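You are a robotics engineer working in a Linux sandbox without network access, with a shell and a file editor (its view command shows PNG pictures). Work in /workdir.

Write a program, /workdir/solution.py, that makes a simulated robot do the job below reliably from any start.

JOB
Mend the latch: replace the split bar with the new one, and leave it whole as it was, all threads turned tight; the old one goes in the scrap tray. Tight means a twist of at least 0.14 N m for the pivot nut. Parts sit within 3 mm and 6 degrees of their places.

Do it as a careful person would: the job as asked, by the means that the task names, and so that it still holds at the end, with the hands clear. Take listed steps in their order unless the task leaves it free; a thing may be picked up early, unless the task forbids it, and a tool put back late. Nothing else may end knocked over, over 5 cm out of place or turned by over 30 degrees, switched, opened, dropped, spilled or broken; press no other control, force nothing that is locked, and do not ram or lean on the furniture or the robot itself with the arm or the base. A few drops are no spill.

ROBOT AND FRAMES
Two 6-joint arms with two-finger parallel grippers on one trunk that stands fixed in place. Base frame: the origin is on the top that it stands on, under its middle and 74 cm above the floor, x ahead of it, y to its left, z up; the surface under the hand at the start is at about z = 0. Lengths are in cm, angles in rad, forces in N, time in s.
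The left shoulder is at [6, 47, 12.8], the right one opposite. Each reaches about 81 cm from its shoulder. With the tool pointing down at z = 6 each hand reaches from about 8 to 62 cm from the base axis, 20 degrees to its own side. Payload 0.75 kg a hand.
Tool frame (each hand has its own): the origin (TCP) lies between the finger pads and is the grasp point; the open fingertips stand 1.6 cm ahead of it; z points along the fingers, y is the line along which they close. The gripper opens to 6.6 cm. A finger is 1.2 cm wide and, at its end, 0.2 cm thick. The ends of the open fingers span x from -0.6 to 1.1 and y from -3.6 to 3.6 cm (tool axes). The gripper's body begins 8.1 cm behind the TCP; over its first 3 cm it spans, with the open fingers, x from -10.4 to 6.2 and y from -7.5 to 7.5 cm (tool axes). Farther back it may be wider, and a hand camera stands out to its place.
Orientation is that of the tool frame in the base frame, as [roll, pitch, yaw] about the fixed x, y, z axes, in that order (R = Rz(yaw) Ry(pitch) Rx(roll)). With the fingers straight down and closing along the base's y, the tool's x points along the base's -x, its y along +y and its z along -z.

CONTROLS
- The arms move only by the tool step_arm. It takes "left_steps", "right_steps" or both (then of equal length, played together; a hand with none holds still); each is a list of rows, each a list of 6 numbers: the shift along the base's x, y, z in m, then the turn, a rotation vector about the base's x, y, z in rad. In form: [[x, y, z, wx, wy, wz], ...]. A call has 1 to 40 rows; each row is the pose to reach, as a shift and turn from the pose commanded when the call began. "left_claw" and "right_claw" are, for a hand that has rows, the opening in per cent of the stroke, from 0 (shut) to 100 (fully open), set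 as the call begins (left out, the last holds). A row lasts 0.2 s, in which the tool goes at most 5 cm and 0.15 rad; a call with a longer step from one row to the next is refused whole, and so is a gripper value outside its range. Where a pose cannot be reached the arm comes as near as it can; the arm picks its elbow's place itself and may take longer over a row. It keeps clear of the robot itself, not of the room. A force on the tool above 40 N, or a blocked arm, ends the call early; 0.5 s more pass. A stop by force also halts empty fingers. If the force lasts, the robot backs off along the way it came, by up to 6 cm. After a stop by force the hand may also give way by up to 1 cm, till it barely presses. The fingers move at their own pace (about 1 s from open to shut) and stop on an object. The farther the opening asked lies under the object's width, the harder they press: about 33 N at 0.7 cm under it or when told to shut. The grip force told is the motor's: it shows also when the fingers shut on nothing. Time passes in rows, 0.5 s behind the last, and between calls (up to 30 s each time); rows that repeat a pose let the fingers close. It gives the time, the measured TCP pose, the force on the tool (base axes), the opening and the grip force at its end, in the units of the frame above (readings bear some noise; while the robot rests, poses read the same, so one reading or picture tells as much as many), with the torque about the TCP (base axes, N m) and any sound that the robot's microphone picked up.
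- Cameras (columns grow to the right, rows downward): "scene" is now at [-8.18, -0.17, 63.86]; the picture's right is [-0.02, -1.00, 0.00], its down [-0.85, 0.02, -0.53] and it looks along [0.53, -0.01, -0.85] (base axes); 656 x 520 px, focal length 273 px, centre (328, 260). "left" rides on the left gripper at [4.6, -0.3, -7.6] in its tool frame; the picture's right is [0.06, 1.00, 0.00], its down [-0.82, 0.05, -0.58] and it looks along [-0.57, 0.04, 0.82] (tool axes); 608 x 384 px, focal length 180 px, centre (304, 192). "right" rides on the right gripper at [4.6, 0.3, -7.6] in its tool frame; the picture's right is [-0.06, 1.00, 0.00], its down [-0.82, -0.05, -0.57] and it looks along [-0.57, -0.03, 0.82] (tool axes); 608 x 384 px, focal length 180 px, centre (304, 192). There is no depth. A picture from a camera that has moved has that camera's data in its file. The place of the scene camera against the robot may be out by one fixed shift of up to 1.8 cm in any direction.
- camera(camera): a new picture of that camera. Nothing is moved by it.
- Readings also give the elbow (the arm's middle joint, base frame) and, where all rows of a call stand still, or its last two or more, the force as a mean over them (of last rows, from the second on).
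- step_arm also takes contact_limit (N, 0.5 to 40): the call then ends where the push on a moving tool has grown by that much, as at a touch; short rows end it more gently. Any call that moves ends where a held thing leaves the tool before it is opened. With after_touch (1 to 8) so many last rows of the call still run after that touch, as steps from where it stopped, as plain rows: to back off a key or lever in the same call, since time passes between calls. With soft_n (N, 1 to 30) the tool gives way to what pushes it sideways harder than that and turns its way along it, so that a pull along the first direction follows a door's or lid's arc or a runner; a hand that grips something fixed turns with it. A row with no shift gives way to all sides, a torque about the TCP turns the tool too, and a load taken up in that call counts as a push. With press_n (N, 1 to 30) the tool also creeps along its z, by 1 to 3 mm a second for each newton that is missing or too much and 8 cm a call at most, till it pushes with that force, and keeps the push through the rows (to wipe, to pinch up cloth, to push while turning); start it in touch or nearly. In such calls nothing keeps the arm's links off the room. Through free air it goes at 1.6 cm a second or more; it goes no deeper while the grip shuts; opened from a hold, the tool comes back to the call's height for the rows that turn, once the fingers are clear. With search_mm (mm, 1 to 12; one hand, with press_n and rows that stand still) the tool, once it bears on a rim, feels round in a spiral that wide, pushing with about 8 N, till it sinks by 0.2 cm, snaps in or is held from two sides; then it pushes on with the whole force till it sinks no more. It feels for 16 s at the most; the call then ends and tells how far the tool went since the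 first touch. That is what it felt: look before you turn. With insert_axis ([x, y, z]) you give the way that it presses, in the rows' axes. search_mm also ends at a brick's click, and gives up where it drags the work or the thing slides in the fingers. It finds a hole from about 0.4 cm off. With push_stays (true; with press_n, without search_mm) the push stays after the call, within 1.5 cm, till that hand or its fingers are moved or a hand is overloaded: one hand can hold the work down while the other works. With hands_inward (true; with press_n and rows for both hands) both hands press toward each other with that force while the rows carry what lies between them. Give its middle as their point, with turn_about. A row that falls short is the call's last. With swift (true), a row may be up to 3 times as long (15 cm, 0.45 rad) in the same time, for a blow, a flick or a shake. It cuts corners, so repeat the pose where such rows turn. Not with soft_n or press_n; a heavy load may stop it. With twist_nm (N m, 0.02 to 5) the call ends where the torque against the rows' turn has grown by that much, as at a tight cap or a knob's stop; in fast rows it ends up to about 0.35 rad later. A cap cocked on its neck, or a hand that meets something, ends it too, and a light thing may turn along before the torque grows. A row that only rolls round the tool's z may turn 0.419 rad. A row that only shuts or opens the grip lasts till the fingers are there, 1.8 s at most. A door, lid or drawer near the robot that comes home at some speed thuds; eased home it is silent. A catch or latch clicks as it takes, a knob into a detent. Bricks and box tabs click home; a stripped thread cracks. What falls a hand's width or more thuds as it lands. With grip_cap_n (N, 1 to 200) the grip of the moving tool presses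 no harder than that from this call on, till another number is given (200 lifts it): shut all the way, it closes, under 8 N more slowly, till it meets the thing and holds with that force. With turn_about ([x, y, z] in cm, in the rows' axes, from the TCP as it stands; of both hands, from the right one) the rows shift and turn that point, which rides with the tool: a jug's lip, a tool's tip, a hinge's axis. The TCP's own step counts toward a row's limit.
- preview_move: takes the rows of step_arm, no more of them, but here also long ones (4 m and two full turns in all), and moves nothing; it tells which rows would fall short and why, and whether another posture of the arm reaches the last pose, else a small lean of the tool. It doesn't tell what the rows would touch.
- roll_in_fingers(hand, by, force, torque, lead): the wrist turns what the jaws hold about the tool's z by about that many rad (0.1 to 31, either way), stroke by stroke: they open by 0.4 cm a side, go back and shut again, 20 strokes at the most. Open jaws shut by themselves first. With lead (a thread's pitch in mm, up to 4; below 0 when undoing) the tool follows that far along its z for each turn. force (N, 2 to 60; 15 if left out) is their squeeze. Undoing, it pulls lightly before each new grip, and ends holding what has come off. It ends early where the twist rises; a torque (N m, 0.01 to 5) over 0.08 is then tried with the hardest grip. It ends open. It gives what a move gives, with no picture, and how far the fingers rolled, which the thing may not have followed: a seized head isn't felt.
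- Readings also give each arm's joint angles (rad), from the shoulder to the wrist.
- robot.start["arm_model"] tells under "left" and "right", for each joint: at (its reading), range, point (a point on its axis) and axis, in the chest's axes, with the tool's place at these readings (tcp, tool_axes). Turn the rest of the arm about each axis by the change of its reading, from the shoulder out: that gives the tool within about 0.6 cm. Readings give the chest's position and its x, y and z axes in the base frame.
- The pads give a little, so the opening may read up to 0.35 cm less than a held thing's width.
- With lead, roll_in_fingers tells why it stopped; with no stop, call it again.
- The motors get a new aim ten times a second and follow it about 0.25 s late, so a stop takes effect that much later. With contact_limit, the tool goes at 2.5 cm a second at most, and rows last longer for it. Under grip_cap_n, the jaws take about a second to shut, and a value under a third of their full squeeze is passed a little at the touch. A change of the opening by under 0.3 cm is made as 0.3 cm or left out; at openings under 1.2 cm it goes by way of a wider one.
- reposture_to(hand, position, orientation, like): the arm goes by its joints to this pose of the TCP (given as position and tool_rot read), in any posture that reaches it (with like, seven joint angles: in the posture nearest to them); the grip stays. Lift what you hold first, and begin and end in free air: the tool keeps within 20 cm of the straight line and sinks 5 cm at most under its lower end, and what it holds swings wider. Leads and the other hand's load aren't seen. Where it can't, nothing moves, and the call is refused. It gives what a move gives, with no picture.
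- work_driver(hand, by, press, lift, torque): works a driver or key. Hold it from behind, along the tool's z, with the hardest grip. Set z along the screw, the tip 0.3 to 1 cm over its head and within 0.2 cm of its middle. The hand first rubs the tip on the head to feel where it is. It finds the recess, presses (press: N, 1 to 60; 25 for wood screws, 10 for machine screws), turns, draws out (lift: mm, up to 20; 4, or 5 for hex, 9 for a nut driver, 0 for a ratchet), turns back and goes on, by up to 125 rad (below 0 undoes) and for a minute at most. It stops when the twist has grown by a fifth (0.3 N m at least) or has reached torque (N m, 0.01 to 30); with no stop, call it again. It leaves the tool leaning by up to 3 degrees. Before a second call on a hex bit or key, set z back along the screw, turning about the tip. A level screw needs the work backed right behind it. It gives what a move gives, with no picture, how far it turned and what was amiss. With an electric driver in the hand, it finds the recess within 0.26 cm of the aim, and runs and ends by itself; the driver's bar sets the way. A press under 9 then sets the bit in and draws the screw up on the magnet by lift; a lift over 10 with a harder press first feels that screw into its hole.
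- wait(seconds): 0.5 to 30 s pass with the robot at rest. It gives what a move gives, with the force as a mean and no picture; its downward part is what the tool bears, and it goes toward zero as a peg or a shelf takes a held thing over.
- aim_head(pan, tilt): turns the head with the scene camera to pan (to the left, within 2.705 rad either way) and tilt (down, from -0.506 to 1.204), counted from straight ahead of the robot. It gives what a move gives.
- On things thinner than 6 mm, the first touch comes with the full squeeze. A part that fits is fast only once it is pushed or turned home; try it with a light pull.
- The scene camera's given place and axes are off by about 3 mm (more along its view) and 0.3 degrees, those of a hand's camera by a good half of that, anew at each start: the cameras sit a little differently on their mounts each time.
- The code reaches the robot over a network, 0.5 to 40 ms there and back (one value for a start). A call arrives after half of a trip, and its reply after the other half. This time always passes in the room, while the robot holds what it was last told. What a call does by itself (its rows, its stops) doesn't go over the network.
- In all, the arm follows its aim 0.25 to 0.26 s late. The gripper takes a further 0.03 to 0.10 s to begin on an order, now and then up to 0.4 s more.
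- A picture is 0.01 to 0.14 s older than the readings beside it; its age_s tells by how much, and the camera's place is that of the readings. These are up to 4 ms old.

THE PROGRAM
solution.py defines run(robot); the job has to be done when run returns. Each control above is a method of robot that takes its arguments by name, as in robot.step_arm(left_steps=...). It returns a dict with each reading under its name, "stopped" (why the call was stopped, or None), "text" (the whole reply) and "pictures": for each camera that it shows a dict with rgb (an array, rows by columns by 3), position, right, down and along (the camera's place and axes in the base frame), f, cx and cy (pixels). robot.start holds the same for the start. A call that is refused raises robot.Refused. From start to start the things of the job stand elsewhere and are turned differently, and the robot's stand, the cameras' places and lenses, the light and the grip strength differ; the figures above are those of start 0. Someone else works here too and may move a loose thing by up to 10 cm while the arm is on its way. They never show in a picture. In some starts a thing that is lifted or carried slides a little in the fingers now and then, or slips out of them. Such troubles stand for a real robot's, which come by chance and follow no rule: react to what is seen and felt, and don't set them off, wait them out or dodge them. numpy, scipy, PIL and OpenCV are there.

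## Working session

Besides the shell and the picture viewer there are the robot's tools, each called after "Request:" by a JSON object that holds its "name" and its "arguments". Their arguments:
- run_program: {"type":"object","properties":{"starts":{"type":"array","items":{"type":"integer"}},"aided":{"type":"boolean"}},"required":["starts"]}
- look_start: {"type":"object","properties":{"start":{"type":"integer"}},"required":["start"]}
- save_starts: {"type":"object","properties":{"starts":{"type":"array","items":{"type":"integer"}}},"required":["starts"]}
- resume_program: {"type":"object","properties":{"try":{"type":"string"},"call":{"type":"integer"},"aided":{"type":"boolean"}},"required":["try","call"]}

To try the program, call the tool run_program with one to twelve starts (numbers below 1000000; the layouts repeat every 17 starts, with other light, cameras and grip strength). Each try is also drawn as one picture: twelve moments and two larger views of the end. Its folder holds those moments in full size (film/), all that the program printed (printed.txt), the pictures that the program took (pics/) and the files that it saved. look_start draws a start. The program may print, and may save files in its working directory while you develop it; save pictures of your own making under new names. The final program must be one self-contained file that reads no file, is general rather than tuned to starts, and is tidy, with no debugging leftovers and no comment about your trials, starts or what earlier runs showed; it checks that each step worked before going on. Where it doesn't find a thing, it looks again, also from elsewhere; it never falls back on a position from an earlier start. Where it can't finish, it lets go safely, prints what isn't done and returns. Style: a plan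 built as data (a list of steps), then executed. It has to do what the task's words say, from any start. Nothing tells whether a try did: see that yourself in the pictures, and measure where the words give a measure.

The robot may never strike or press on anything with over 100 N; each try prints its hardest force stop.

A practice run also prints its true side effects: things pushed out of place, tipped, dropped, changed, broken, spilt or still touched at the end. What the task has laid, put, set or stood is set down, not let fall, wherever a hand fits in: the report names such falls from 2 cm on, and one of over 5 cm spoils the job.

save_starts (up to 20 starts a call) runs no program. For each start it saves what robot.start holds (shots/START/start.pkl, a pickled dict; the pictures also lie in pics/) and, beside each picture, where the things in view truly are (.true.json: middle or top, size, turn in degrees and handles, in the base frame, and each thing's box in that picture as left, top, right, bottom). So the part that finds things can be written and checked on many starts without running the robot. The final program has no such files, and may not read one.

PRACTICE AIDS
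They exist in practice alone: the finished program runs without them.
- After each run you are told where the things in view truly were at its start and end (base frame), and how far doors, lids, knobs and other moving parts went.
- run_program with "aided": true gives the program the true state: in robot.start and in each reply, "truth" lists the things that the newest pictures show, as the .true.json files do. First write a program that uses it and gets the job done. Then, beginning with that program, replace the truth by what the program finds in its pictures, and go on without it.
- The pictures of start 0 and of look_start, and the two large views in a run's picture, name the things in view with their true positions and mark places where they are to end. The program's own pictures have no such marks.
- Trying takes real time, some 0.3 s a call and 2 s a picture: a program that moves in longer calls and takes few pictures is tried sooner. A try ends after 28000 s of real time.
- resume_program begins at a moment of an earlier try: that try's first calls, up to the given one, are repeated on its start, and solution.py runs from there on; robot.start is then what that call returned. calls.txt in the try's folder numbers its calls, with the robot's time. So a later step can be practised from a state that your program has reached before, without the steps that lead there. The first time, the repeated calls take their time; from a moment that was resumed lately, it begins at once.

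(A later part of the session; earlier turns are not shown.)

```bash
cd /workdir && cat src/c_vision.py src/d_arms.py
```

```text
# ---------------------------------------------------------------- vision

class Picture:
    """A picture and its camera, whose axes are right, down and along."""

    def __init__(self, data, camera=None):
        self.rgb = data["rgb"].astype(np.float32) + 6
        self.size = np.array(self.rgb.shape[1::-1])
        self.f = data["f"]
        self.middle = np.array([data["cx"], data["cy"]]) - 0.5
        axes = np.column_stack([data["right"], data["down"], data["along"]])
        self.camera = camera if camera is not None else pose(
            data["position"], Rotation.from_matrix(axes).as_matrix())
        self.smooth = cv2.GaussianBlur(self.rgb, (0, 0), 0.8)
        self.cache = {}

    def project(self, points):
        local = (points - self.camera[:3, 3]) @ self.camera[:3, :3]
        depth = np.maximum(local[..., 2:], 0.5)
        return self.middle + self.f * local[..., :2] / depth, depth[..., 0]

    def rays(self, pixels):
        local = np.column_stack([(pixels - self.middle) / self.f, np.ones(len(pixels))])
        return local @ self.camera[:3, :3].T

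    def inside(self, pixels, margin=4):
        return np.all((pixels > margin) & (pixels < self.size - 1 - margin), axis=-1)

    def slopes(self, blur):
        """Colour gradients and a dark-line response, about one for a unit step."""
        if blur not in self.cache:
            colours = cv2.GaussianBlur(tones(self.smooth), (0, 0), blur)
            gain = 2.5 * np.hypot(blur, 1.2)
            slopes = [cv2.Sobel(colours, cv2.CV_32F, *order, ksize=3) * (gain / 8)
                      for order in ((1, 0), (0, 1))]
            line = cv2.Laplacian(colours[..., 0], cv2.CV_32F) * (gain ** 3 / 6)
            self.cache[blur] = np.dstack(slopes + [line])
        return self.cache[blur]


def tones(rgb):
    red, green, blue = np.moveaxis(np.log(rgb), -1, 0)
    return np.stack([(red + green + blue) / 3, red - green, green - blue], -1)


def sample(image, pixels):
    grid = pixels.astype(np.float32)
    return cv2.remap(image, grid[..., 0], grid[..., 1], cv2.INTER_LINEAR,
                     borderMode=cv2.BORDER_REPLICATE)


def cast(picture, pixels, things):
    """Depth and expected colour at these pixels; things are (model, pose) pairs."""
    rays = picture.rays(pixels)
    depths = np.full(len(rays), np.inf)
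    colours = np.zeros((len(rays), 3))
    for model, place in things:
        origin = apply(inverse(place), picture.camera[:3, 3])
        local = rays @ place[:3, :3]
        units = local / np.linalg.norm(local, axis=1, keepdims=True)
        for solid in model.solids:
            offset = solid.centre - origin
            near = np.flatnonzero(offset @ offset - (units @ offset) ** 2 < solid.radius ** 2)
            if not len(near):
                continue
            rate = local[near] @ solid.planes[:, :3].T
            rate[np.abs(rate) < 1e-9] = 1e-9
            reach = -(solid.planes[:, :3] @ origin + solid.planes[:, 3]) / rate
            entries = np.where(rate < 0, reach, -np.inf)
            entry, leave = entries.max(1), np.where(rate > 0, reach, np.inf).min(1)
            hit = (entry < leave) & (entry > 0) & (entry < depths[near])
            upward = solid.planes[entries.argmax(1)[hit], :3] @ place[2, :3]
            depths[near[hit]] = entry[hit]
            colours[near[hit]] = solid.colour + np.outer(1 - np.maximum(upward, 0), SIDE_SHADE)
    return depths, colours


class Outline:
    """The visible edge points of a thing, each with the colour step expected across it."""

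    def __init__(self, picture, model, place, others):
        eye = apply(inverse(place), picture.camera[:3, 3])
        edges = np.concatenate([solid.edges for solid in model.solids])
        facing = np.einsum("nkj,nj->nk", edges[:, 2:], eye - edges[:, 0]) > 0
        sharp = np.einsum("nj,nj->n", edges[:, 2], edges[:, 3]) < 0.5
        keep = (facing[:, 0] != facing[:, 1]) | (facing.all(1) & sharp)
        local = np.concatenate([edges[keep, :2], model.seams])
        seam = np.arange(len(local)) >= keep.sum()
        points = apply(place, local[:, 0])
        pixels, depth = picture.project(points)
        along = picture.project(apply(place, local.sum(1)))[0] - pixels
        length = np.linalg.norm(along, axis=1) + 1e-9
        normal = along[:, ::-1] * (1, -1) / length[:, None]
        offsets = np.array([-5.0, -1.5, 1.5, 5.0])
        probes = pixels + offsets[:, None, None] * normal
        own, colours = cast(picture, probes.reshape(-1, 2), [(model, place)])
        rest, backdrop = cast(picture, probes.reshape(-1, 2), others)
        colours = np.where((own < rest)[:, None], colours, backdrop).reshape(4, -1, 3)
        slack = 0.15 + np.abs(offsets)[:, None] * 3 * depth / picture.f
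        hidden = (np.any(rest.reshape(4, -1) < depth - slack, axis=0)
                  | (cast(picture, pixels, [(model, place)])[0] < depth - 0.1))
        step, wide_step = (colours[[2, 3]] - colours[[1, 0]]) * CHANNEL_WEIGHT
        contrast = np.linalg.norm(step, axis=1)
        distinct = (contrast > 0.25) & (np.einsum("nk,nk->n", step, step + wide_step) > 0.4 * contrast)
        keep = picture.inside(pixels) & (depth > 1) & ~hidden & np.where(seam, contrast < 0.6, distinct)
        self.local, self.points, self.normal = local[keep, 0], points[keep], normal[keep]
        self.seam = seam[keep]
        self.weight = np.minimum(length[keep] / 5, 1)
        self.direction = step[keep] * CHANNEL_WEIGHT / np.maximum(contrast[keep, None], 0.25)
        self.direction[self.seam] = (1, 0, 0)
        self.contrast = np.where(seam, 0.3, np.clip(0.5 * contrast, 0.2, 0.35))[keep]

    def scores(self, picture, points, blur):
        """How well the picture bears out each of many placings of the points."""
        pixels = picture.project(points)[0]
        index = np.clip(np.rint(pixels), 0, picture.size - 1).astype(int)
        wanted = np.column_stack([self.direction * self.normal[:, :1],
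                                  self.direction * self.normal[:, 1:], np.zeros(len(self.seam))])
        wanted[self.seam] = (0, 0, 0, 0, 0, 0, 1)
        found = np.einsum("hnk,nk->hn", picture.slopes(blur)[index[..., 1], index[..., 0]],
                          (wanted / self.contrast[:, None]).astype(np.float32))
        found = np.tanh(np.maximum(found, -0.3)) * picture.inside(pixels, 0)
        return found @ self.weight / self.weight.sum()

    def measure(self, picture, pixels, reach):
        """The distance from each pixel to its edge along the normal, and that edge's strength."""
        offsets = np.arange(-reach - 2.5, reach + 2.6, 0.5)
        tangent = self.normal[:, ::-1] * (1, -1)
        line = pixels[:, None] + offsets[:, None] * self.normal[:, None]
        profile = sum(sample(picture.smooth, line + k * tangent[:, None]) for k in (-1.5, 0, 1.5))
        red, green, blue = np.moveaxis(profile / profile.mean(1, keepdims=True), -1, 0)
        profile = np.einsum("knm,nk->nm", np.array([(red + green + blue) / 3, red - green,
                                                    green - blue]), self.direction)
        response = np.where(self.seam[:, None],
                            (profile[:, :-8] + profile[:, 8:] - 2 * profile[:, 4:-4]),
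                            (profile[:, 6:-2] - profile[:, 2:-6]) * 1.7) / self.contrast[:, None]
        before, middle, after = response[:, :-2], response[:, 1:-1], response[:, 2:]
        offsets = offsets[5:-5]
        merit = np.tanh(middle / 1.5) * np.exp(-0.5 * (offsets / reach) ** 2)
        merit[(middle < before) | (middle < after)] = 0
        rows, best = np.arange(len(pixels)), merit.argmax(1)
        before, middle, after = before[rows, best], middle[rows, best], after[rows, best]
        nudge = 0.25 * (after - before) / np.maximum(2 * middle - before - after, 1e-6)
        strength = np.where(merit[rows, best] > 0, np.clip((middle - 0.25) / 0.5, 0, 1), 0)
        return offsets[best] + np.clip(nudge, -0.5, 0.5), strength


class Fit:
    """A thing's pose in a picture. Support is the share of its outline that was found."""

    def __init__(self, place, support=0.0, extent=0.0):
        self.pose, self.support, self.extent = place, support, extent


def share(slope, borne, weight):
    """The share of an outline that is borne out, with extra weight on its weakest direction."""
    overall = borne.sum() / weight.sum()
    units = slope / (np.linalg.norm(slope, axis=1, keepdims=True) + 1e-9)
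    found = (units.T * borne) @ units + 2 * overall * np.eye(2)
    wanted = (units.T * weight) @ units + 2 * np.eye(2)
    return 0.7 * overall + 0.3 * np.linalg.eigvals(np.linalg.solve(wanted, found)).real.min()


def fit(picture, model, guess, pivot, spread, others=(), carried=()):
    """Lay a model over a picture.

    The guess may be off by `spread`: shifts along and turns about the axes of
    the pose `pivot`. `others` stay where they are; `carried` move with the model.
    """
    spread = np.asarray(spread, float)

    def motion(change):
        return pivot @ pose(change[:3], rotation(change[3:])) @ inverse(pivot)

    def trace(change):
        move = motion(change)
        return Outline(picture, model, move @ guess,
                       list(others) + [(thing, move @ place) for thing, place in carried])

    def placings(outline, changes):
        points = apply(inverse(pivot) @ guess, outline.local)
        moved = points @ rotation(changes[:, 3:]).transpose(0, 2, 1) + changes[:, None, :3]
        return apply(pivot, moved)

    def refine(change, reaches):
        for reach in reaches:
            outline = trace(change)
            if outline.weight.sum() < 4:
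                return Fit(guess), -1.0
            nudged = change + np.vstack([np.zeros(6), np.eye(6) * 1e-4])
            pixels = picture.project(placings(outline, nudged))[0]
            slope = np.einsum("knj,nj->nk", pixels[1:] - pixels[0], outline.normal) / 1e-4
            distance, strength = outline.measure(picture, pixels[0], reach)
            step = np.zeros(6)
            for scale in (reach, reach / 2, reach / 3, reach / 4):
                miss = distance - slope @ step
                weight = outline.weight * strength / (1 + (miss / scale) ** 2) ** 2 / 1.5
                certainty = slope.T @ (slope * weight[:, None]) + np.diag(spread ** -2)
                step = np.linalg.solve(certainty, slope.T @ (weight * distance) - change / spread ** 2)
            change = change + step
        borne = outline.weight * strength * np.exp(-(miss / 1.5) ** 4)
        result = Fit(motion(change) @ guess, share(slope[:, :2], borne, outline.weight), borne.sum())
        result.change = change; result.debug = (outline, pixels[0], distance, strength, miss)
        return result, result.support - 0.004 * np.sum((change / spread) ** 2)

    starts = [np.zeros(6)]
    outline = trace(starts[0])
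    if outline.weight.sum() >= 4:
        random = np.random.default_rng(0)
        changes = random.normal(size=(1500, 6)) * spread
        for blur, width in ((5, 0.4), (3.5, 0.2), (2, 0.1), (1, 0)):
            scores = (outline.scores(picture, placings(outline, changes), blur)
                      - 0.004 * np.sum((changes / spread) ** 2, axis=1))
            best = changes[np.argsort(-scores)[:25]]
            changes = np.vstack([best, np.repeat(best, 30, axis=0)
                                 + random.normal(size=(750, 6)) * spread * width])
        starts.append(best[0])
    return max((refine(start, (6, 4, 3, 2.5)) for start in starts), key=lambda pair: pair[1])[0]


CELL = 0.45
BENCH = np.stack(np.meshgrid(np.arange(-4, 62, CELL), np.arange(-62, 48, CELL), indexing="ij"), -1)


def candidates(picture, model, resting, others, carried, count):
    """The best matches of a thing's drawing with the bench seen from above, as (x, y, yaw).

    `resting` is the thing's pose when it lies centred on the origin.
    """
    def plane(points):
        return picture.project(np.dstack([points, np.full(points.shape[:2], 2.0)]))

    def total(image, kernel):
        return cv2.filter2D(image, -1, kernel, borderType=cv2.BORDER_CONSTANT)

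    pixels, depth = plane(BENCH)
    seen = picture.inside(pixels) & (depth > 1)
    if seen.sum() < 500:
        return
    colours = tones(sample(picture.smooth, pixels))
    colours -= cast(picture, pixels.reshape(-1, 2), others)[1].reshape(colours.shape)
    colours = (colours - np.median(colours[seen], axis=0)) * seen[..., None] * CHANNEL_WEIGHT
    layers = np.moveaxis(colours, -1, 0).astype(np.float32)
    energy = np.sum(layers ** 2, axis=0)

    half = np.abs(apply(resting, model.corners)).max(0)[:2]
    reach = int(norm(half + 2) / CELL)
    offsets = np.moveaxis(np.mgrid[-reach:reach + 1, -reach:reach + 1], 0, -1) * CELL
    middle = np.average(BENCH[seen], axis=0, weights=depth[seen] ** -2)
    middle = middle if norm(middle - (28, 0)) > 25 else np.array([28.0, 0.0])
    yaws = np.linspace(0, 2 * np.pi, 4 * int(np.clip(1.3 * half.max(), 3, 15)), endpoint=False)
    scores = []
    for yaw in yaws:
        window = (np.abs(offsets @ flat(0, 0, 0, yaw)[:2, :2]) < half + 2).all(-1)
        place = flat(*middle, 0, yaw) @ resting
        things = [(model, place)] + [(thing, place @ seat) for thing, seat in carried]
        drawing = np.zeros(window.shape + (3,))
        drawing[window] = cast(picture, plane(middle + offsets)[0][window], things)[1]
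        drawing = cv2.GaussianBlur(drawing * CHANNEL_WEIGHT, (0, 0), 1)
        drawing = (drawing - drawing[window].mean(0)) * window[..., None]
        mean = window / window.sum()
        spread = total(energy, mean) - sum(total(layer, mean) ** 2 for layer in layers)
        match = sum(total(layer, drawing[..., k] / window.sum()) for k, layer in enumerate(layers))
        scores.append(2 * match / (spread + np.sum(drawing ** 2) / window.sum()))
    best, choice = np.max(scores, axis=0), np.argmax(scores, axis=0)
    for _ in range(count):
        cell = np.unravel_index(best.argmax(), best.shape)
        if best[cell] < 0.1:
            return
        yield (*BENCH[cell], yaws[choice[cell]])
        best[np.linalg.norm(BENCH - BENCH[cell], axis=-1) < max(half.max() / 2, 2.5)] = 0

# ---------------------------------------------------------------- arms

JOINTS = [0, 1, 3, 4, 5, 6]
PLAY = np.array([0.0045, 0.011, 0.007, 0.0015, 0.002, 0.0045])  # lag of each joint under friction
SAG = -0.021  # the tool's pitch lags its command by this much under gravity
STROKE = 6.6
WRIST_LENGTH = 20.0
FULL_REACH = 58.5
ROLL_LIMIT = 2.85
BEARING = 7.0  # N: an upright force over this is more than the joints' friction


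class Mishap(Exception):
    """Something went otherwise than planned."""


def downward(x, y, z, yaw):
    """A tool pose with the fingers down; at yaw 0 the hand's camera is on the -x side."""
    return flat(x, y, z, yaw) @ pose(rotation=np.diag([-1.0, 1.0, -1.0]))


def difference(goal, start):
    return np.concatenate([goal[:3, 3] - start[:3, 3], rotvec(goal @ inverse(start))])


def displaced(frame, change):
    return pose(frame[:3, 3] + change[:3], rotation(change[3:]) @ frame[:3, :3])


class Hand:
    """One arm. Poses given to it are true ones: `error` leads from the read pose to the true."""

    def __init__(self, robot, name):
        self.robot, self.name = robot, name
        self.side = 1 if name == "left" else -1
        self.model = robot.start["arm_model"][name]
        self.chest = pose(robot.start["chest position"], np.transpose(robot.start["chest axes"]))
        self.shoulder = apply(self.chest, self.model["point"][1])
        self.note(robot.start)
        self.mount = inverse(self.read) @ Picture(robot.start["pictures"][name]).camera
        self.mount_error = np.zeros(3)
        self.error = np.zeros(6)
        self.sighted = False
        self.slack = np.zeros(6)
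        self.held = self.hold = None
        self.heard = ""

    def note(self, reply):
        self.read = pose(reply[self.name + "_position"],
                         Rotation.from_euler("xyz", reply[self.name + "_tool_rot"]).as_matrix())
        self.angles = np.array(reply[self.name + "_joint angles"])[JOINTS]
        self.width = reply[self.name + "_width"]
        self.force = np.array(reply[self.name + "_wrist_force"])
        self.torque = np.array(reply[self.name + "_ft_torque"])

    @property
    def tool(self):
        return displaced(self.read, self.error)

    @property
    def camera(self):
        return self.tool @ shifted(self.mount, self.mount_error)

    @property
    def emptied(self):
        return self.held is not None and self.width < 1.2

    def picture(self):
        picture = Picture(self.robot.camera(camera=self.name)["pictures"][self.name])
        self.read = picture.camera @ inverse(self.mount)
        picture.camera = self.camera
        return picture

    def fingers(self):
        return [(model, self.tool @ pose((0, side * self.width / 2, 0)))
                for side, model in FINGERS.items()]

    def kinematics(self, angles):
        """The tool's pose and the Jacobian at these joint angles."""
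        frame, axes, points = self.chest, [], []
        for joint, angle in zip(JOINTS, angles):
            axis, point = np.array(self.model["axis"][joint]), self.model["point"][joint]
            axes.append(frame[:3, :3] @ axis)
            points.append(apply(frame, point))
            frame = frame @ turned(np.eye(4), axis * (angle - self.model["at"][joint]), point)
        tool = frame @ pose(self.model["tcp"], np.transpose(self.model["tool_axes"]))
        return tool, np.hstack([np.cross(axes, tool[:3, 3] - points), axes]).T

    def bearing(self, point):
        return np.arctan2(*(point - self.shoulder)[1::-1])

    def roll(self, tool):
        """How far the wrist is turned from its middle at this pose, seen from above."""
        return wrap(heading(tool) - np.pi - self.bearing(tool[:3, 3]))

    def strain(self, tool):
        """Zero for an easy pose, over one for a pose out of reach."""
        stretch = norm(apply(displaced(tool, -self.error), (0, 0, -WRIST_LENGTH)) - self.shoulder)
        return max(0, 1 + (stretch - FULL_REACH) / 8, 1 + (abs(self.roll(tool)) - ROLL_LIMIT) / 0.2)

    def path(self, start, goal, pivot=(0, 0, 0), stride=2.5, swing=0.12):
        """Poses that take a point of the tool straight to its goal, within the wrist's range."""
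        spin = (self.roll(goal) - self.roll(start)
                + self.bearing(goal[:3, 3]) - self.bearing(start[:3, 3]))
        lean = rotvec(inverse(flat(0, 0, 0, spin)) @ goal @ inverse(start))
        origin = apply(start, pivot)
        shift = apply(goal, pivot) - origin
        angle = abs(spin) + norm(lean)
        count = int(max((norm(shift) + angle * norm(pivot)) / stride, angle / swing)) + 1
        return [shifted(turned(turned(start, lean * part, origin), UP * spin * part, origin),
                        shift * part) for part in np.arange(1, count + 1) / count]

    @staticmethod
    def aim(tool, jacobian, slack):
        """The command under which the arm rests at this pose."""
        return displaced(tool, jacobian @ (slack * PLAY) + (0, 0, 0, *SAG * jacobian[3:, 4]))

    def command(self, rows, opening=None, **options):
        """Play rows of shifts and turns; tell why they were stopped, if so."""
        options[self.name + "_steps"] = (np.array(rows) / (100, 100, 100, 1, 1, 1)).tolist()
        if opening is not None:
            options[self.name + "_claw"] = float(np.clip(100 * opening / STROKE, 0, 100))
        reply, before = self.robot.step_arm(**options), self.angles
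        self.note(reply)
        self.slack = np.where(np.abs(self.angles - before) > 0.3 * PLAY,
                              np.sign(self.angles - before), self.slack)
        self.heard += " ".join(line for line in reply["text"].splitlines() if "heard" in line)
        if self.emptied:
            raise Mishap(f"the {self.held} slipped out of the {self.name} hand")
        return reply["stopped"]

    def follow(self, path, opening=None, **options):
        """Go through these poses, leading each joint by its play; tell why it stopped, if so."""
        while path:
            angles, slack = self.angles, self.slack
            model, jacobian = self.kinematics(angles)
            offset, aim = difference(self.read, model), self.aim(self.read, jacobian, slack)
            rows = []
            while path and len(rows) < 38 and not (rows and norm(rows[-1][3:]) > 2.8):
                goal, before = displaced(path.pop(0), -self.error), angles
                for _ in range(2):
                    change = np.linalg.solve(jacobian, difference(goal, displaced(model, offset)))
                    angles = angles + np.clip(change, -0.3, 0.3)
                    model, jacobian = self.kinematics(angles)
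                slack = np.where(np.abs(angles - before) > 0.15 * PLAY, np.sign(angles - before), slack)
                rows.append(difference(self.aim(goal, jacobian, slack), aim))
            rows = self.eased(rows)
            stopped = self.command(rows + rows[-1:], opening, **options)
            self.slack = np.zeros(6) if stopped else np.clip(slack + (angles - self.angles) / PLAY, -1, 1)
            if stopped or norm(difference(goal, self.read)[:3]) > 4:
                return stopped or "it fell short"
        return None

    @staticmethod
    def eased(rows):
        """The rows with any step that is too long for one row cut down to size."""
        result, last = [], np.eye(4)
        for row in rows:
            step = difference(displaced(np.eye(4), row), last)
            last = displaced(last, step / max(1, norm(step[:3]) / 4.8, norm(step[3:]) / 0.148))
            result.append(difference(last, np.eye(4)))
        return result

    def move(self, goal, opening=None, stride=2.5, **options):
        return self.follow(self.path(self.tool, goal, stride=stride), opening, **options)

    def settle(self, goal, tolerance):
        """Close in on a pose nearby, but without bearing down on anything."""
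        for _ in range(5):
            if self.force[2] > BEARING:
                goal = raised(goal, self.tool[2, 3])
            miss = difference(goal, self.tool)
            if max(norm(miss[:3] * (1, 1, 0.6)), 8 * norm(miss[3:])) < tolerance:
                return
            if self.move(goal):
                raise Mishap(f"the {self.name} hand met something")

    def approach(self, goal):
        """Come down to a pose nearby, each time from the same side, so that friction repeats."""
        jacobian = self.kinematics(self.angles)[1]
        descent = np.linalg.solve(jacobian, (0, 0, -1, 0, 0, 0))
        sense = np.where(descent > 0, 1, -1)
        run_up = jacobian @ (-sense * np.maximum(1.2 * np.abs(descent), 4 * PLAY))
        for _ in range(5):
            change = difference(goal, self.tool) + jacobian @ ((sense - self.slack) * PLAY)
            self.command(self.eased([change + run_up * part
                                     for part in (1, 1, 1, 0.7, 0.4, 0.2, 0.05, 0, 0)]))
            self.slack = sense
            miss = difference(goal, self.tool)
            if max(norm(miss[:3] * (1, 1, 0.6)), 15 * norm(miss[3:])) < 0.14:
                return

    def shove(self, direction, reach):
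        """Push sideways and let off again with the wrist alone, which has the least friction."""
        wrist = self.kinematics(self.angles)[1][:, 3:5]
        row = wrist @ np.linalg.solve(wrist[:2], direction / norm(direction)) * reach
        self.command([row * part for part in (0.2, 0.4, 0.6, 0.8, 1, 1, 0.5, 0.1)])

    def press(self, force, draw):
        """Push down with this force and let off; the soft arm would push outward, so it draws in."""
        row = np.append(rotation(UP * self.bearing(self.tool[:3, 3]))[:, 0] * draw, (0, 0, 0))
        self.command(np.outer(np.linspace(0, -1, 20), row), press_n=force, insert_axis=[0, 0, -1])
        self.command(np.outer([0.3, 0.6, 0.8] + [1] * 5, row), press_n=1, insert_axis=[0, 0, -1])

    def jaws(self, opening, **options):
        self.command(np.zeros((1, 6)), opening, **options)

    def spin(self, angle, pace=0.4, **options):
        """Turn the last joint alone, anticlockwise from above; tell why it stopped, if so."""
        axis = -self.aim(self.read, self.kinematics(self.angles)[1], self.slack)[:3, 2]
        calls = int(abs(angle) / pace / 39) + 1
        count = int(abs(angle) / calls / pace) + 1
        rows = [[0, 0, 0, *(axis * angle / calls * (k + 1) / count)] for k in range(count)]
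        for _ in range(calls):
            stopped = self.command(rows, **options)
            if stopped:
                return stopped
        return None
```

```bash
cd /workdir && cat src/e_bench.py src/f_routes.py
```

```text
# ---------------------------------------------------------------- the bench and what lies on it

BOARD_TOP = 2.2
SEATS = {"old bar": flat(0, 0, BOARD_TOP), "new bar": flat(0, 0, BOARD_TOP),
         "staple": flat(0.62, -16, BOARD_TOP), "nut": flat(0, 0, 3.68)}
WIDTHS = {"old bar": 2.8, "new bar": 2.8, "staple": 2.4, "nut": 3.2}
LEAST_OUTLINE = {"board": 60, "tray": 50, "old bar": 40, "new bar": 40, "staple": 18, "nut": 10}
TRAVEL_HEIGHT = 11.0
HEAD_AIMS = [(0.0, 1.0), (0.4, 1.15), (-0.4, 1.15), (0.0, 0.8)]
LOOKOUTS = [(30, 10), (30, -10), (18, 25), (18, -25), (36, 30), (36, -30)]


def middle(name):
    """The pose of the middle of a thing's underside, in its own frame."""
    corners = MODELS[name].corners
    return flat(*(corners.min(0) + corners.max(0))[:2] / 2)


def turnings(name, place):
    """The poses in which a thing looks the same as in this one."""
    count = {"nut": 12, "staple": 2, "tray": 2}.get(name, 1)
    return [place @ flat(0, 0, 0, 2 * np.pi * k / count) for k in range(count)]


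def nearest_turning(name, place, reference):
    return min(turnings(name, place), key=lambda one: norm(difference(one, reference)[3:]))


def levelled(name, place):
    """The pose without the lean that a thing can't have at rest: only a bar's end may lie higher."""
    spot = place @ middle(name)
    slope = np.arcsin(spot[2, 1]) if name.endswith("bar") else 0
    return flat(*spot[:3, 3], heading(spot)) @ pose(rotation=rotation((slope, 0, 0))) @ inverse(middle(name))


def footprint(name, place, height=0.6, spacing=1.5):
    """Points all over a thing, at this height above its underside."""
    xs, ys = (np.linspace(low, high, int((high - low) / spacing) + 2) for low, high in
              zip(MODELS[name].corners.min(0)[:2], MODELS[name].corners.max(0)[:2]))
    return apply(place, [(x, y, height) for x in xs for y in ys])


def distances(points, things):
    """About how far each point is from the things."""
    least = np.full(points.shape[:-1], np.inf)
    for model, place in things:
        local = apply(inverse(place), points)
        for solid in model.solids:
            least = np.minimum(least, (local @ solid.planes[:, :3].T + solid.planes[:, 3]).max(-1))
    return least


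def clearance(points, things):
    return distances(points, things).min()


def dropped(name, spot, things):
    """The pose in which a part's middle comes to rest on the things, from a spot on the bench."""
    points = footprint(name, inverse(middle(name)), 0, 0.6)
    levels = np.arange(0, 7, 0.1)[:, None]
    ground = (levels * (distances(apply(spot, points) + (levels[..., None] + 0.3) * UP, things) < 0.3)).max(0)
    slopes = np.linspace(-0.3, 0.3, 31) if name.endswith("bar") else [0]
    height, slope = min(((ground - slope * points[:, 1]).max(), slope) for slope in slopes)
    return spot @ pose(UP * height, rotation((slope, 0, 0)))


def spreads(shift, rise, lean, yaw):
    return (shift, shift, rise, lean * DEG, lean * DEG, yaw * DEG)


def likelier(first, second):
    """The first fit, unless the picture bears out the second much better."""
    return second if second.support > first.support + 0.15 else first


class Bench:
    """Where things are believed to be, and the looking that keeps the belief true."""

    def __init__(self, robot):
        self.robot = robot
        self.hands = [Hand(robot, "left"), Hand(robot, "right")]
        self.places = {}
        self.last_seen = {}
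        self.fitted = {"old bar", "staple", "nut"}
        self.scene_error = np.eye(4)

    def holder(self, name):
        return next((hand for hand in self.hands if hand.held == name), None)

    def place(self, name):
        hand = self.holder(name)
        return hand.tool @ hand.hold if hand else self.places[name]

    def on_board(self, name):
        """A part's pose in the board's frame."""
        return inverse(self.places["board"]) @ self.place(name)

    def unseated(self, name):
        """How far a part is from its seat: across, and upward."""
        miss = (self.on_board(name) - SEATS[name])[:3, 3]
        return norm(miss[:2]), miss[2]

    def things(self, *but):
        return [(MODELS[name], self.place(name)) for name in self.places if name not in but]

    def forget(self, name):
        self.last_seen[name] = self.places.pop(name)
        self.fitted.discard(name)

    def park(self, hand):
        goal = downward(24, 36 * hand.side, 25, 0)
        if norm(difference(goal, hand.tool)[:3]) > 4:
            above = raised(hand.tool, TRAVEL_HEIGHT + 2)
            if hand.follow(hand.path(hand.tool, above) + hand.path(above, goal, stride=4)):
                raise Mishap(f"the {hand.name} hand did not get back")

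    def travel(self, hand, goal, opening=None):
        """Take the empty hand up, across and down to a pose, with the other one out of the way."""
        for other in self.hands:
            if other is not hand:
                self.park(other)
        corners = [hand.tool, raised(hand.tool, TRAVEL_HEIGHT), raised(goal, TRAVEL_HEIGHT), goal]
        path = [frame for a, b in zip(corners, corners[1:]) for frame in hand.path(a, b, stride=3.5)]
        if hand.follow(path, opening):
            raise Mishap(f"the {hand.name} hand did not get through")

    # Checking what is expected in a hand's picture.

    def sight_board(self, hand, picture):
        """Learn from the board where the hand truly is; tell whether the board was seen."""
        board = self.places["board"]
        with_hand = hand.fingers() + ([(MODELS[hand.held], self.place(hand.held))] if hand.held else [])
        found = Fit(None)
        for spread in (spreads(0.35, 0.3, 1.2, 1.2), spreads(1.0, 0.8, 3, 3))[not hand.sighted:]:
            if found.support < 0.85:
                found = likelier(found, fit(picture, MODELS["board"], board, pose(hand.tool[:3, 3]),
                                            spread, with_hand, self.things("board", hand.held)))
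        if found.support < (0.55 if found.extent > 90 else 0.65) or found.extent < 50:
            return False
        hand.error = difference(board @ inverse(found.pose) @ hand.tool, hand.read)
        hand.sighted = True
        picture.camera = hand.camera
        return True

    def sight_held(self, hand, picture):
        """Learn how the held part lies in the fingers; tell whether it was seen."""
        name = hand.held
        droop = 4 if name.endswith("bar") else 1
        found = Fit(None)
        for spread in ((0.25, 0.15, 0.15, 0.8 * DEG, droop * DEG, 1 * DEG),
                       (0.9, 0.2, 0.6, 1.5 * DEG, (4 + droop) * DEG, 1.5 * DEG)):
            if found.support < 0.85:
                found = likelier(found, fit(picture, MODELS[name], self.place(name), hand.tool,
                                            spread, hand.fingers() + self.things(name)))
        if found.support < 0.5:
            return False
        hand.hold = inverse(hand.tool) @ found.pose
        return True

    def sight_part(self, hand, name, doubt=1.0):
        """Take a picture and learn where a loose thing lies; tell how far it was from the belief."""
        picture = hand.picture()
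        rise, lean = (0.12, 0.5) if self.sight_board(hand, picture) else (0.5, 1.5)
        guess = levelled(name, self.places[name])
        pivot, others = guess @ middle(name), hand.fingers() + self.things(name)
        found = fit(picture, MODELS[name], guess, pivot,
                    spreads(0.7 * doubt, rise, lean, 3.5 * doubt), others)
        if found.support < 0.85:
            found = likelier(found, fit(picture, MODELS[name], guess, pivot,
                                        spreads(1.2, 0.8, 4, 6), others))
        if found.support < (0.6 if name in self.fitted else 0.8):
            found = likelier(found, self.best_match(picture, name, hand))
        if found.support < 0.6:
            self.forget(name)
            raise Mishap(f"the {name} is not where it was")
        self.places[name] = nearest_turning(name, found.pose, guess)
        return np.linalg.norm(apply(self.places[name] - guess, MODELS[name].corners), axis=1).max()

    # Searching.

    def restings(self, picture, name, x, y, yaw):
        """Where a thing's middle may be that seems to lie here on the bench: on it, or on something."""
        eye = picture.camera[:3, 3]
        yield flat(x, y, 0, yaw)
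        for level in (1.2, 2.6, 4.2) if name in SEATS else ():
            spot = flat(*(eye + ((x, y, 1) - eye) * (1 - level / (eye[2] - 1)))[:2], 0, yaw)
            rest = dropped(name, spot, self.things(name))
            if -0.9 < rest[2, 3] - level < 0.9:
                yield rest

    def best_match(self, picture, name, hand=None):
        """The likeliest pose of a thing anywhere in a picture."""
        model, resting = MODELS[name], inverse(middle(name))
        others = self.things(name) + (hand.fingers() if hand else [])
        riders = [(MODELS[part], SEATS[part]) for part in sorted(self.fitted) if name == "board"]
        spread = spreads(1, 0.5, 2, 4) if hand else spreads(1, 1 if riders else 0.2, 0.4, 2)
        best = Fit(None)
        for x, y, yaw in candidates(picture, model, resting, others, riders, 3):
            for turn in (0,) if name in ("nut", "staple", "tray") else (0, np.pi):
                for pivot in self.restings(picture, name, x, y, yaw + turn):
                    found = fit(picture, model, pivot @ resting, pivot, spread, others,
                                [(part, pivot @ resting @ seat) for part, seat in riders])
                    if found.extent > LEAST_OUTLINE[name] * (1 if hand else 0.4) and found.support > best.support:
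                        best = found
            if best.support > 0.85:
                break
        return best

    def overview(self, aim):
        """A picture from the head, with the empty hands out of the way."""
        for hand in self.hands:
            if not any(one.held for one in self.hands):
                self.park(hand)
        self.robot.aim_head(pan=aim[0], tilt=aim[1])
        picture = Picture(self.robot.camera(camera="scene")["pictures"]["scene"])
        picture.camera = self.scene_error @ picture.camera
        return picture

    def close_view(self, spot):
        """The nearer hand and its picture of the bench round a spot."""
        hand = self.hands[0 if spot[1] > 0 else 1]
        toward = np.array([*spot, 0]) - hand.shoulder * (1, 1, 0)
        stand = hand.shoulder + toward * np.clip(norm(toward) + 5, 22, 50) / norm(toward)
        self.travel(hand, downward(*stand[:2], 20, hand.bearing(stand)), STROKE)
        picture = hand.picture()
        self.sight_board(hand, picture)
        return hand, picture

    def views(self, name):
        """Pictures from one place after another, each with the hand that took it."""
        busy = [hand for hand in self.hands if hand.held]
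        if name in self.last_seen:
            spot = (self.last_seen[name] @ middle(name))[:2, 3]
            yield (busy[0], busy[0].picture()) if busy else self.close_view(spot)
        for aim in HEAD_AIMS[:3]:
            yield None, self.overview(aim)
        for spot in [] if busy else LOOKOUTS:
            yield self.close_view(spot)

    def locate(self, name):
        """Search for a thing, unless its place is known."""
        if name in self.places:
            return
        for hand, picture in self.views(name):
            found = self.best_match(picture, name, hand)
            if found.support > 0.72:
                self.places[name] = nearest_turning(name, found.pose, self.last_seen.get(name, found.pose))
                if name in SEATS and self.unseated(name)[0] < 0.5 and self.unseated(name)[1] < 2.2:
                    self.fitted.add(name)
                return
        raise Mishap(f"the {name} is nowhere to be seen")

    def survey(self):
        """Find the latch board, which gives the frame for all else, then the tray and the new bar."""
        for aim in HEAD_AIMS:
            if "board" not in self.places:
                found = self.best_match(self.overview(aim), "board")
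                if found.support > 0.7:
                    board = flat(*found.pose[:2, 3], 0, heading(found.pose))
                    self.scene_error = pose(-UP * found.pose[2, 3])
                    self.places = {"board": board,
                                   **{name: board @ SEATS[name] for name in sorted(self.fitted)}}
        if "board" not in self.places:
            raise Mishap("the latch is nowhere to be seen")
        self.locate("tray")
        self.locate("new bar")

# ---------------------------------------------------------------- grips and routes

CARRY_HEIGHT = {"old bar": 7.0, "new bar": 7.0, "staple": 5.6, "nut": 5.4}
OPENINGS = {"old bar": 4.3, "new bar": 4.3, "staple": 3.9, "nut": 5.4}
NUT_GRIP = 2.7  # so high the fingertips stay clear of the nut's flange
HOLE_GRIP = 0.5  # held farther from its hole, a bar tilts and jams on the stud


def bar_grip(along, yaw=-np.pi / 2):
    """A grip this far from the hole; at the default yaw the camera looks along the bar at the hole."""
    return downward(0, -along, 1.85, yaw)


def grips(name, purpose):
    """Tool poses in a part's frame by which to "mount" or just "move" it, best first."""
    if name == "nut":
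        return [downward(0, 0, NUT_GRIP, turn * np.pi / 4) for turn in range(8)]
    if name == "staple":
        return [downward(0, 0, 3.3, yaw) for yaw in (0, np.pi)]
    if purpose == "move":
        return [bar_grip(along, yaw) for along in (13, 16, 8, 19, 5, 22)
                for yaw in (-np.pi / 2, np.pi / 2)]
    return [bar_grip(HOLE_GRIP)]


class Router:
    """Chooses hands, grips and ways by which the parts can be moved."""

    def __init__(self, bench):
        self.bench = bench
        self.failed_grips = []

    def crowding(self, points):
        """How far points reach toward the robot itself, or past the latch where tall things stand."""
        local = apply(inverse(self.bench.places["board"]), points)
        depths = [np.minimum(local[:, 0] - 10, local[:, 1] + 34), local[:, 1] - 16,
                  7 - np.hypot(*points[:, :2].T)]
        depths += [16 - np.hypot(*(points - hand.shoulder)[:, :2].T) for hand in self.bench.hands]
        return max(0, np.max(depths))

    def effort(self, hand, name, place, grip):
        """How awkward it is to hold a part so at this place; infinite where it can't be done."""
        tool = place @ grip
        strain = hand.strain(raised(place, CARRY_HEIGHT[name]) @ grip)
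        if strain > 1:
            return np.inf
        outside = [(x * (0.7 + 0.25 * rise), y * (OPENINGS[name] / 2 + 0.3 + 0.4 * rise), 1.6 - rise)
                   for x in (-1, 0, 1) for y in (-1, 1) for rise in (0.4, 1.5, 2.5)]
        room = clearance(apply(tool, outside), self.bench.things(name))
        trunk = np.hypot(*apply(tool, [(-10.4, 0, 0), (0, 0, 0), (6.2, 0, 0)])[:, :2].T).min()
        return (strain ** 2 + 0.03 * abs(hand.roll(tool))
                + 10 * max(0, 0.6 - room) + 0.3 * max(0, 11 - trunk))

    def takings(self, name, source, purpose):
        """The cost, hand and grip of each way to take a part that lies here."""
        return [(self.effort(hand, name, source, grip) + 0.1 * rank * (name != "nut")
                 + 0.4 * self.failed_grips.count((hand, grip.tobytes())), hand, grip)
                for hand in self.bench.hands for rank, grip in enumerate(grips(name, purpose))]

    def best_leg(self, name, source, takings, targets):
        """The cost, hand, grip and target of the easiest way to move a part in one go."""
        best = (np.inf, None, None, None)
        for taking, hand, grip in takings:
            for target in targets if taking < best[0] else ():
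                cost = (taking + self.effort(hand, name, target, grip)
                        + 0.15 * abs(hand.roll(target @ grip) - hand.roll(source @ grip))
                        + 0.01 * norm((target @ grip - source @ grip)[:3, 3]))
                if cost < best[0]:
                    best = (cost, hand, grip, target)
        return best

    def free_spots(self, name):
        """Poses on the bench in front of the latch where a part can be laid, each with a cost."""
        others = self.bench.things(name)
        for x, y, turn in np.ndindex(5, 11, 18):
            place = flat(14 + 3 * x, 4 * y - 20, 0, turn * np.pi / 9) @ inverse(middle(name))
            points = footprint(name, place)
            room = clearance(points, others) if self.crowding(points - (2, 0, 0)) == 0 else 0
            if room > 1.2:
                yield place, 1.5 + max(0, 3 - room)

    def next_leg(self, name, targets, purpose):
        """Hand, grip and target for a part's next move; the target is a stopover if one is needed."""
        source, hand = self.bench.place(name), self.bench.holder(name)
        if hand:
            grip = inverse(hand.hold)
            any_way = [(0, hand, grip)]
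            suits = purpose != "mount" or not name.endswith("bar") or (
                norm((grip - bar_grip(HOLE_GRIP))[:2, 3]) < 1.5 and grip[1, 0] > 0)
            direct = any_way if suits else []
        else:
            any_way = self.takings(name, source, "mount" if name in self.bench.fitted else "move")
            direct = self.takings(name, source, purpose) if purpose == "mount" else any_way
        best = self.best_leg(name, source, direct, targets)
        for spot, extra in self.free_spots(name) if best[0] > 3 else ():
            cost, *leg = self.best_leg(name, source, any_way, [spot])
            if cost + extra < best[0]:
                if targets:
                    cost += self.best_leg(name, spot, self.takings(name, spot, purpose), targets)[0]
                best = (cost + extra, *leg) if cost + extra < best[0] else best
        if best[0] == np.inf:
            raise Mishap(f"no hand can move the {name} from where it is")
        return best[1:]

    def route(self, hand, goal):
        """Tool poses that carry the held part level to a pose, turning it where there is room."""
        centre = hand.hold @ middle(hand.held)
        underside, others = footprint(hand.held, hand.hold, 0), self.bench.things(hand.held)
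        start, end = hand.tool, goal @ inverse(hand.hold)
        first, last = (start @ centre)[:3, 3], (end @ centre)[:3, 3]

        def through(corners):
            return [tool for a, b in zip(corners, corners[1:]) for tool in hand.path(a, b, centre[:3, 3], 2)]

        def room(path):
            return clearance(np.vstack([apply(tool, underside) for tool in path]), others)

        def cost(path):
            return (sum(self.crowding(apply(tool, underside)) ** 2 + 100 * max(0, hand.strain(tool) - 1)
                        for tool in path) + 0.02 * len(path) + max(0, 1.5 - room(path)))

        ways = [[start, end]]
        for x, part in np.ndindex(4, 5):
            via = first + (last - first) * part / 4
            via[0] = 20 + 4.5 * x
            ways.append([start, shifted(start, via - first), shifted(end, via - last), end])
        way = min(ways, key=lambda corners: cost(through(corners)))
        for _ in range(10):
            if room(through(way)) < 0.5:
                way = [shifted(corner, UP * 0.5) for corner in way]
        return through([start] + way)
```

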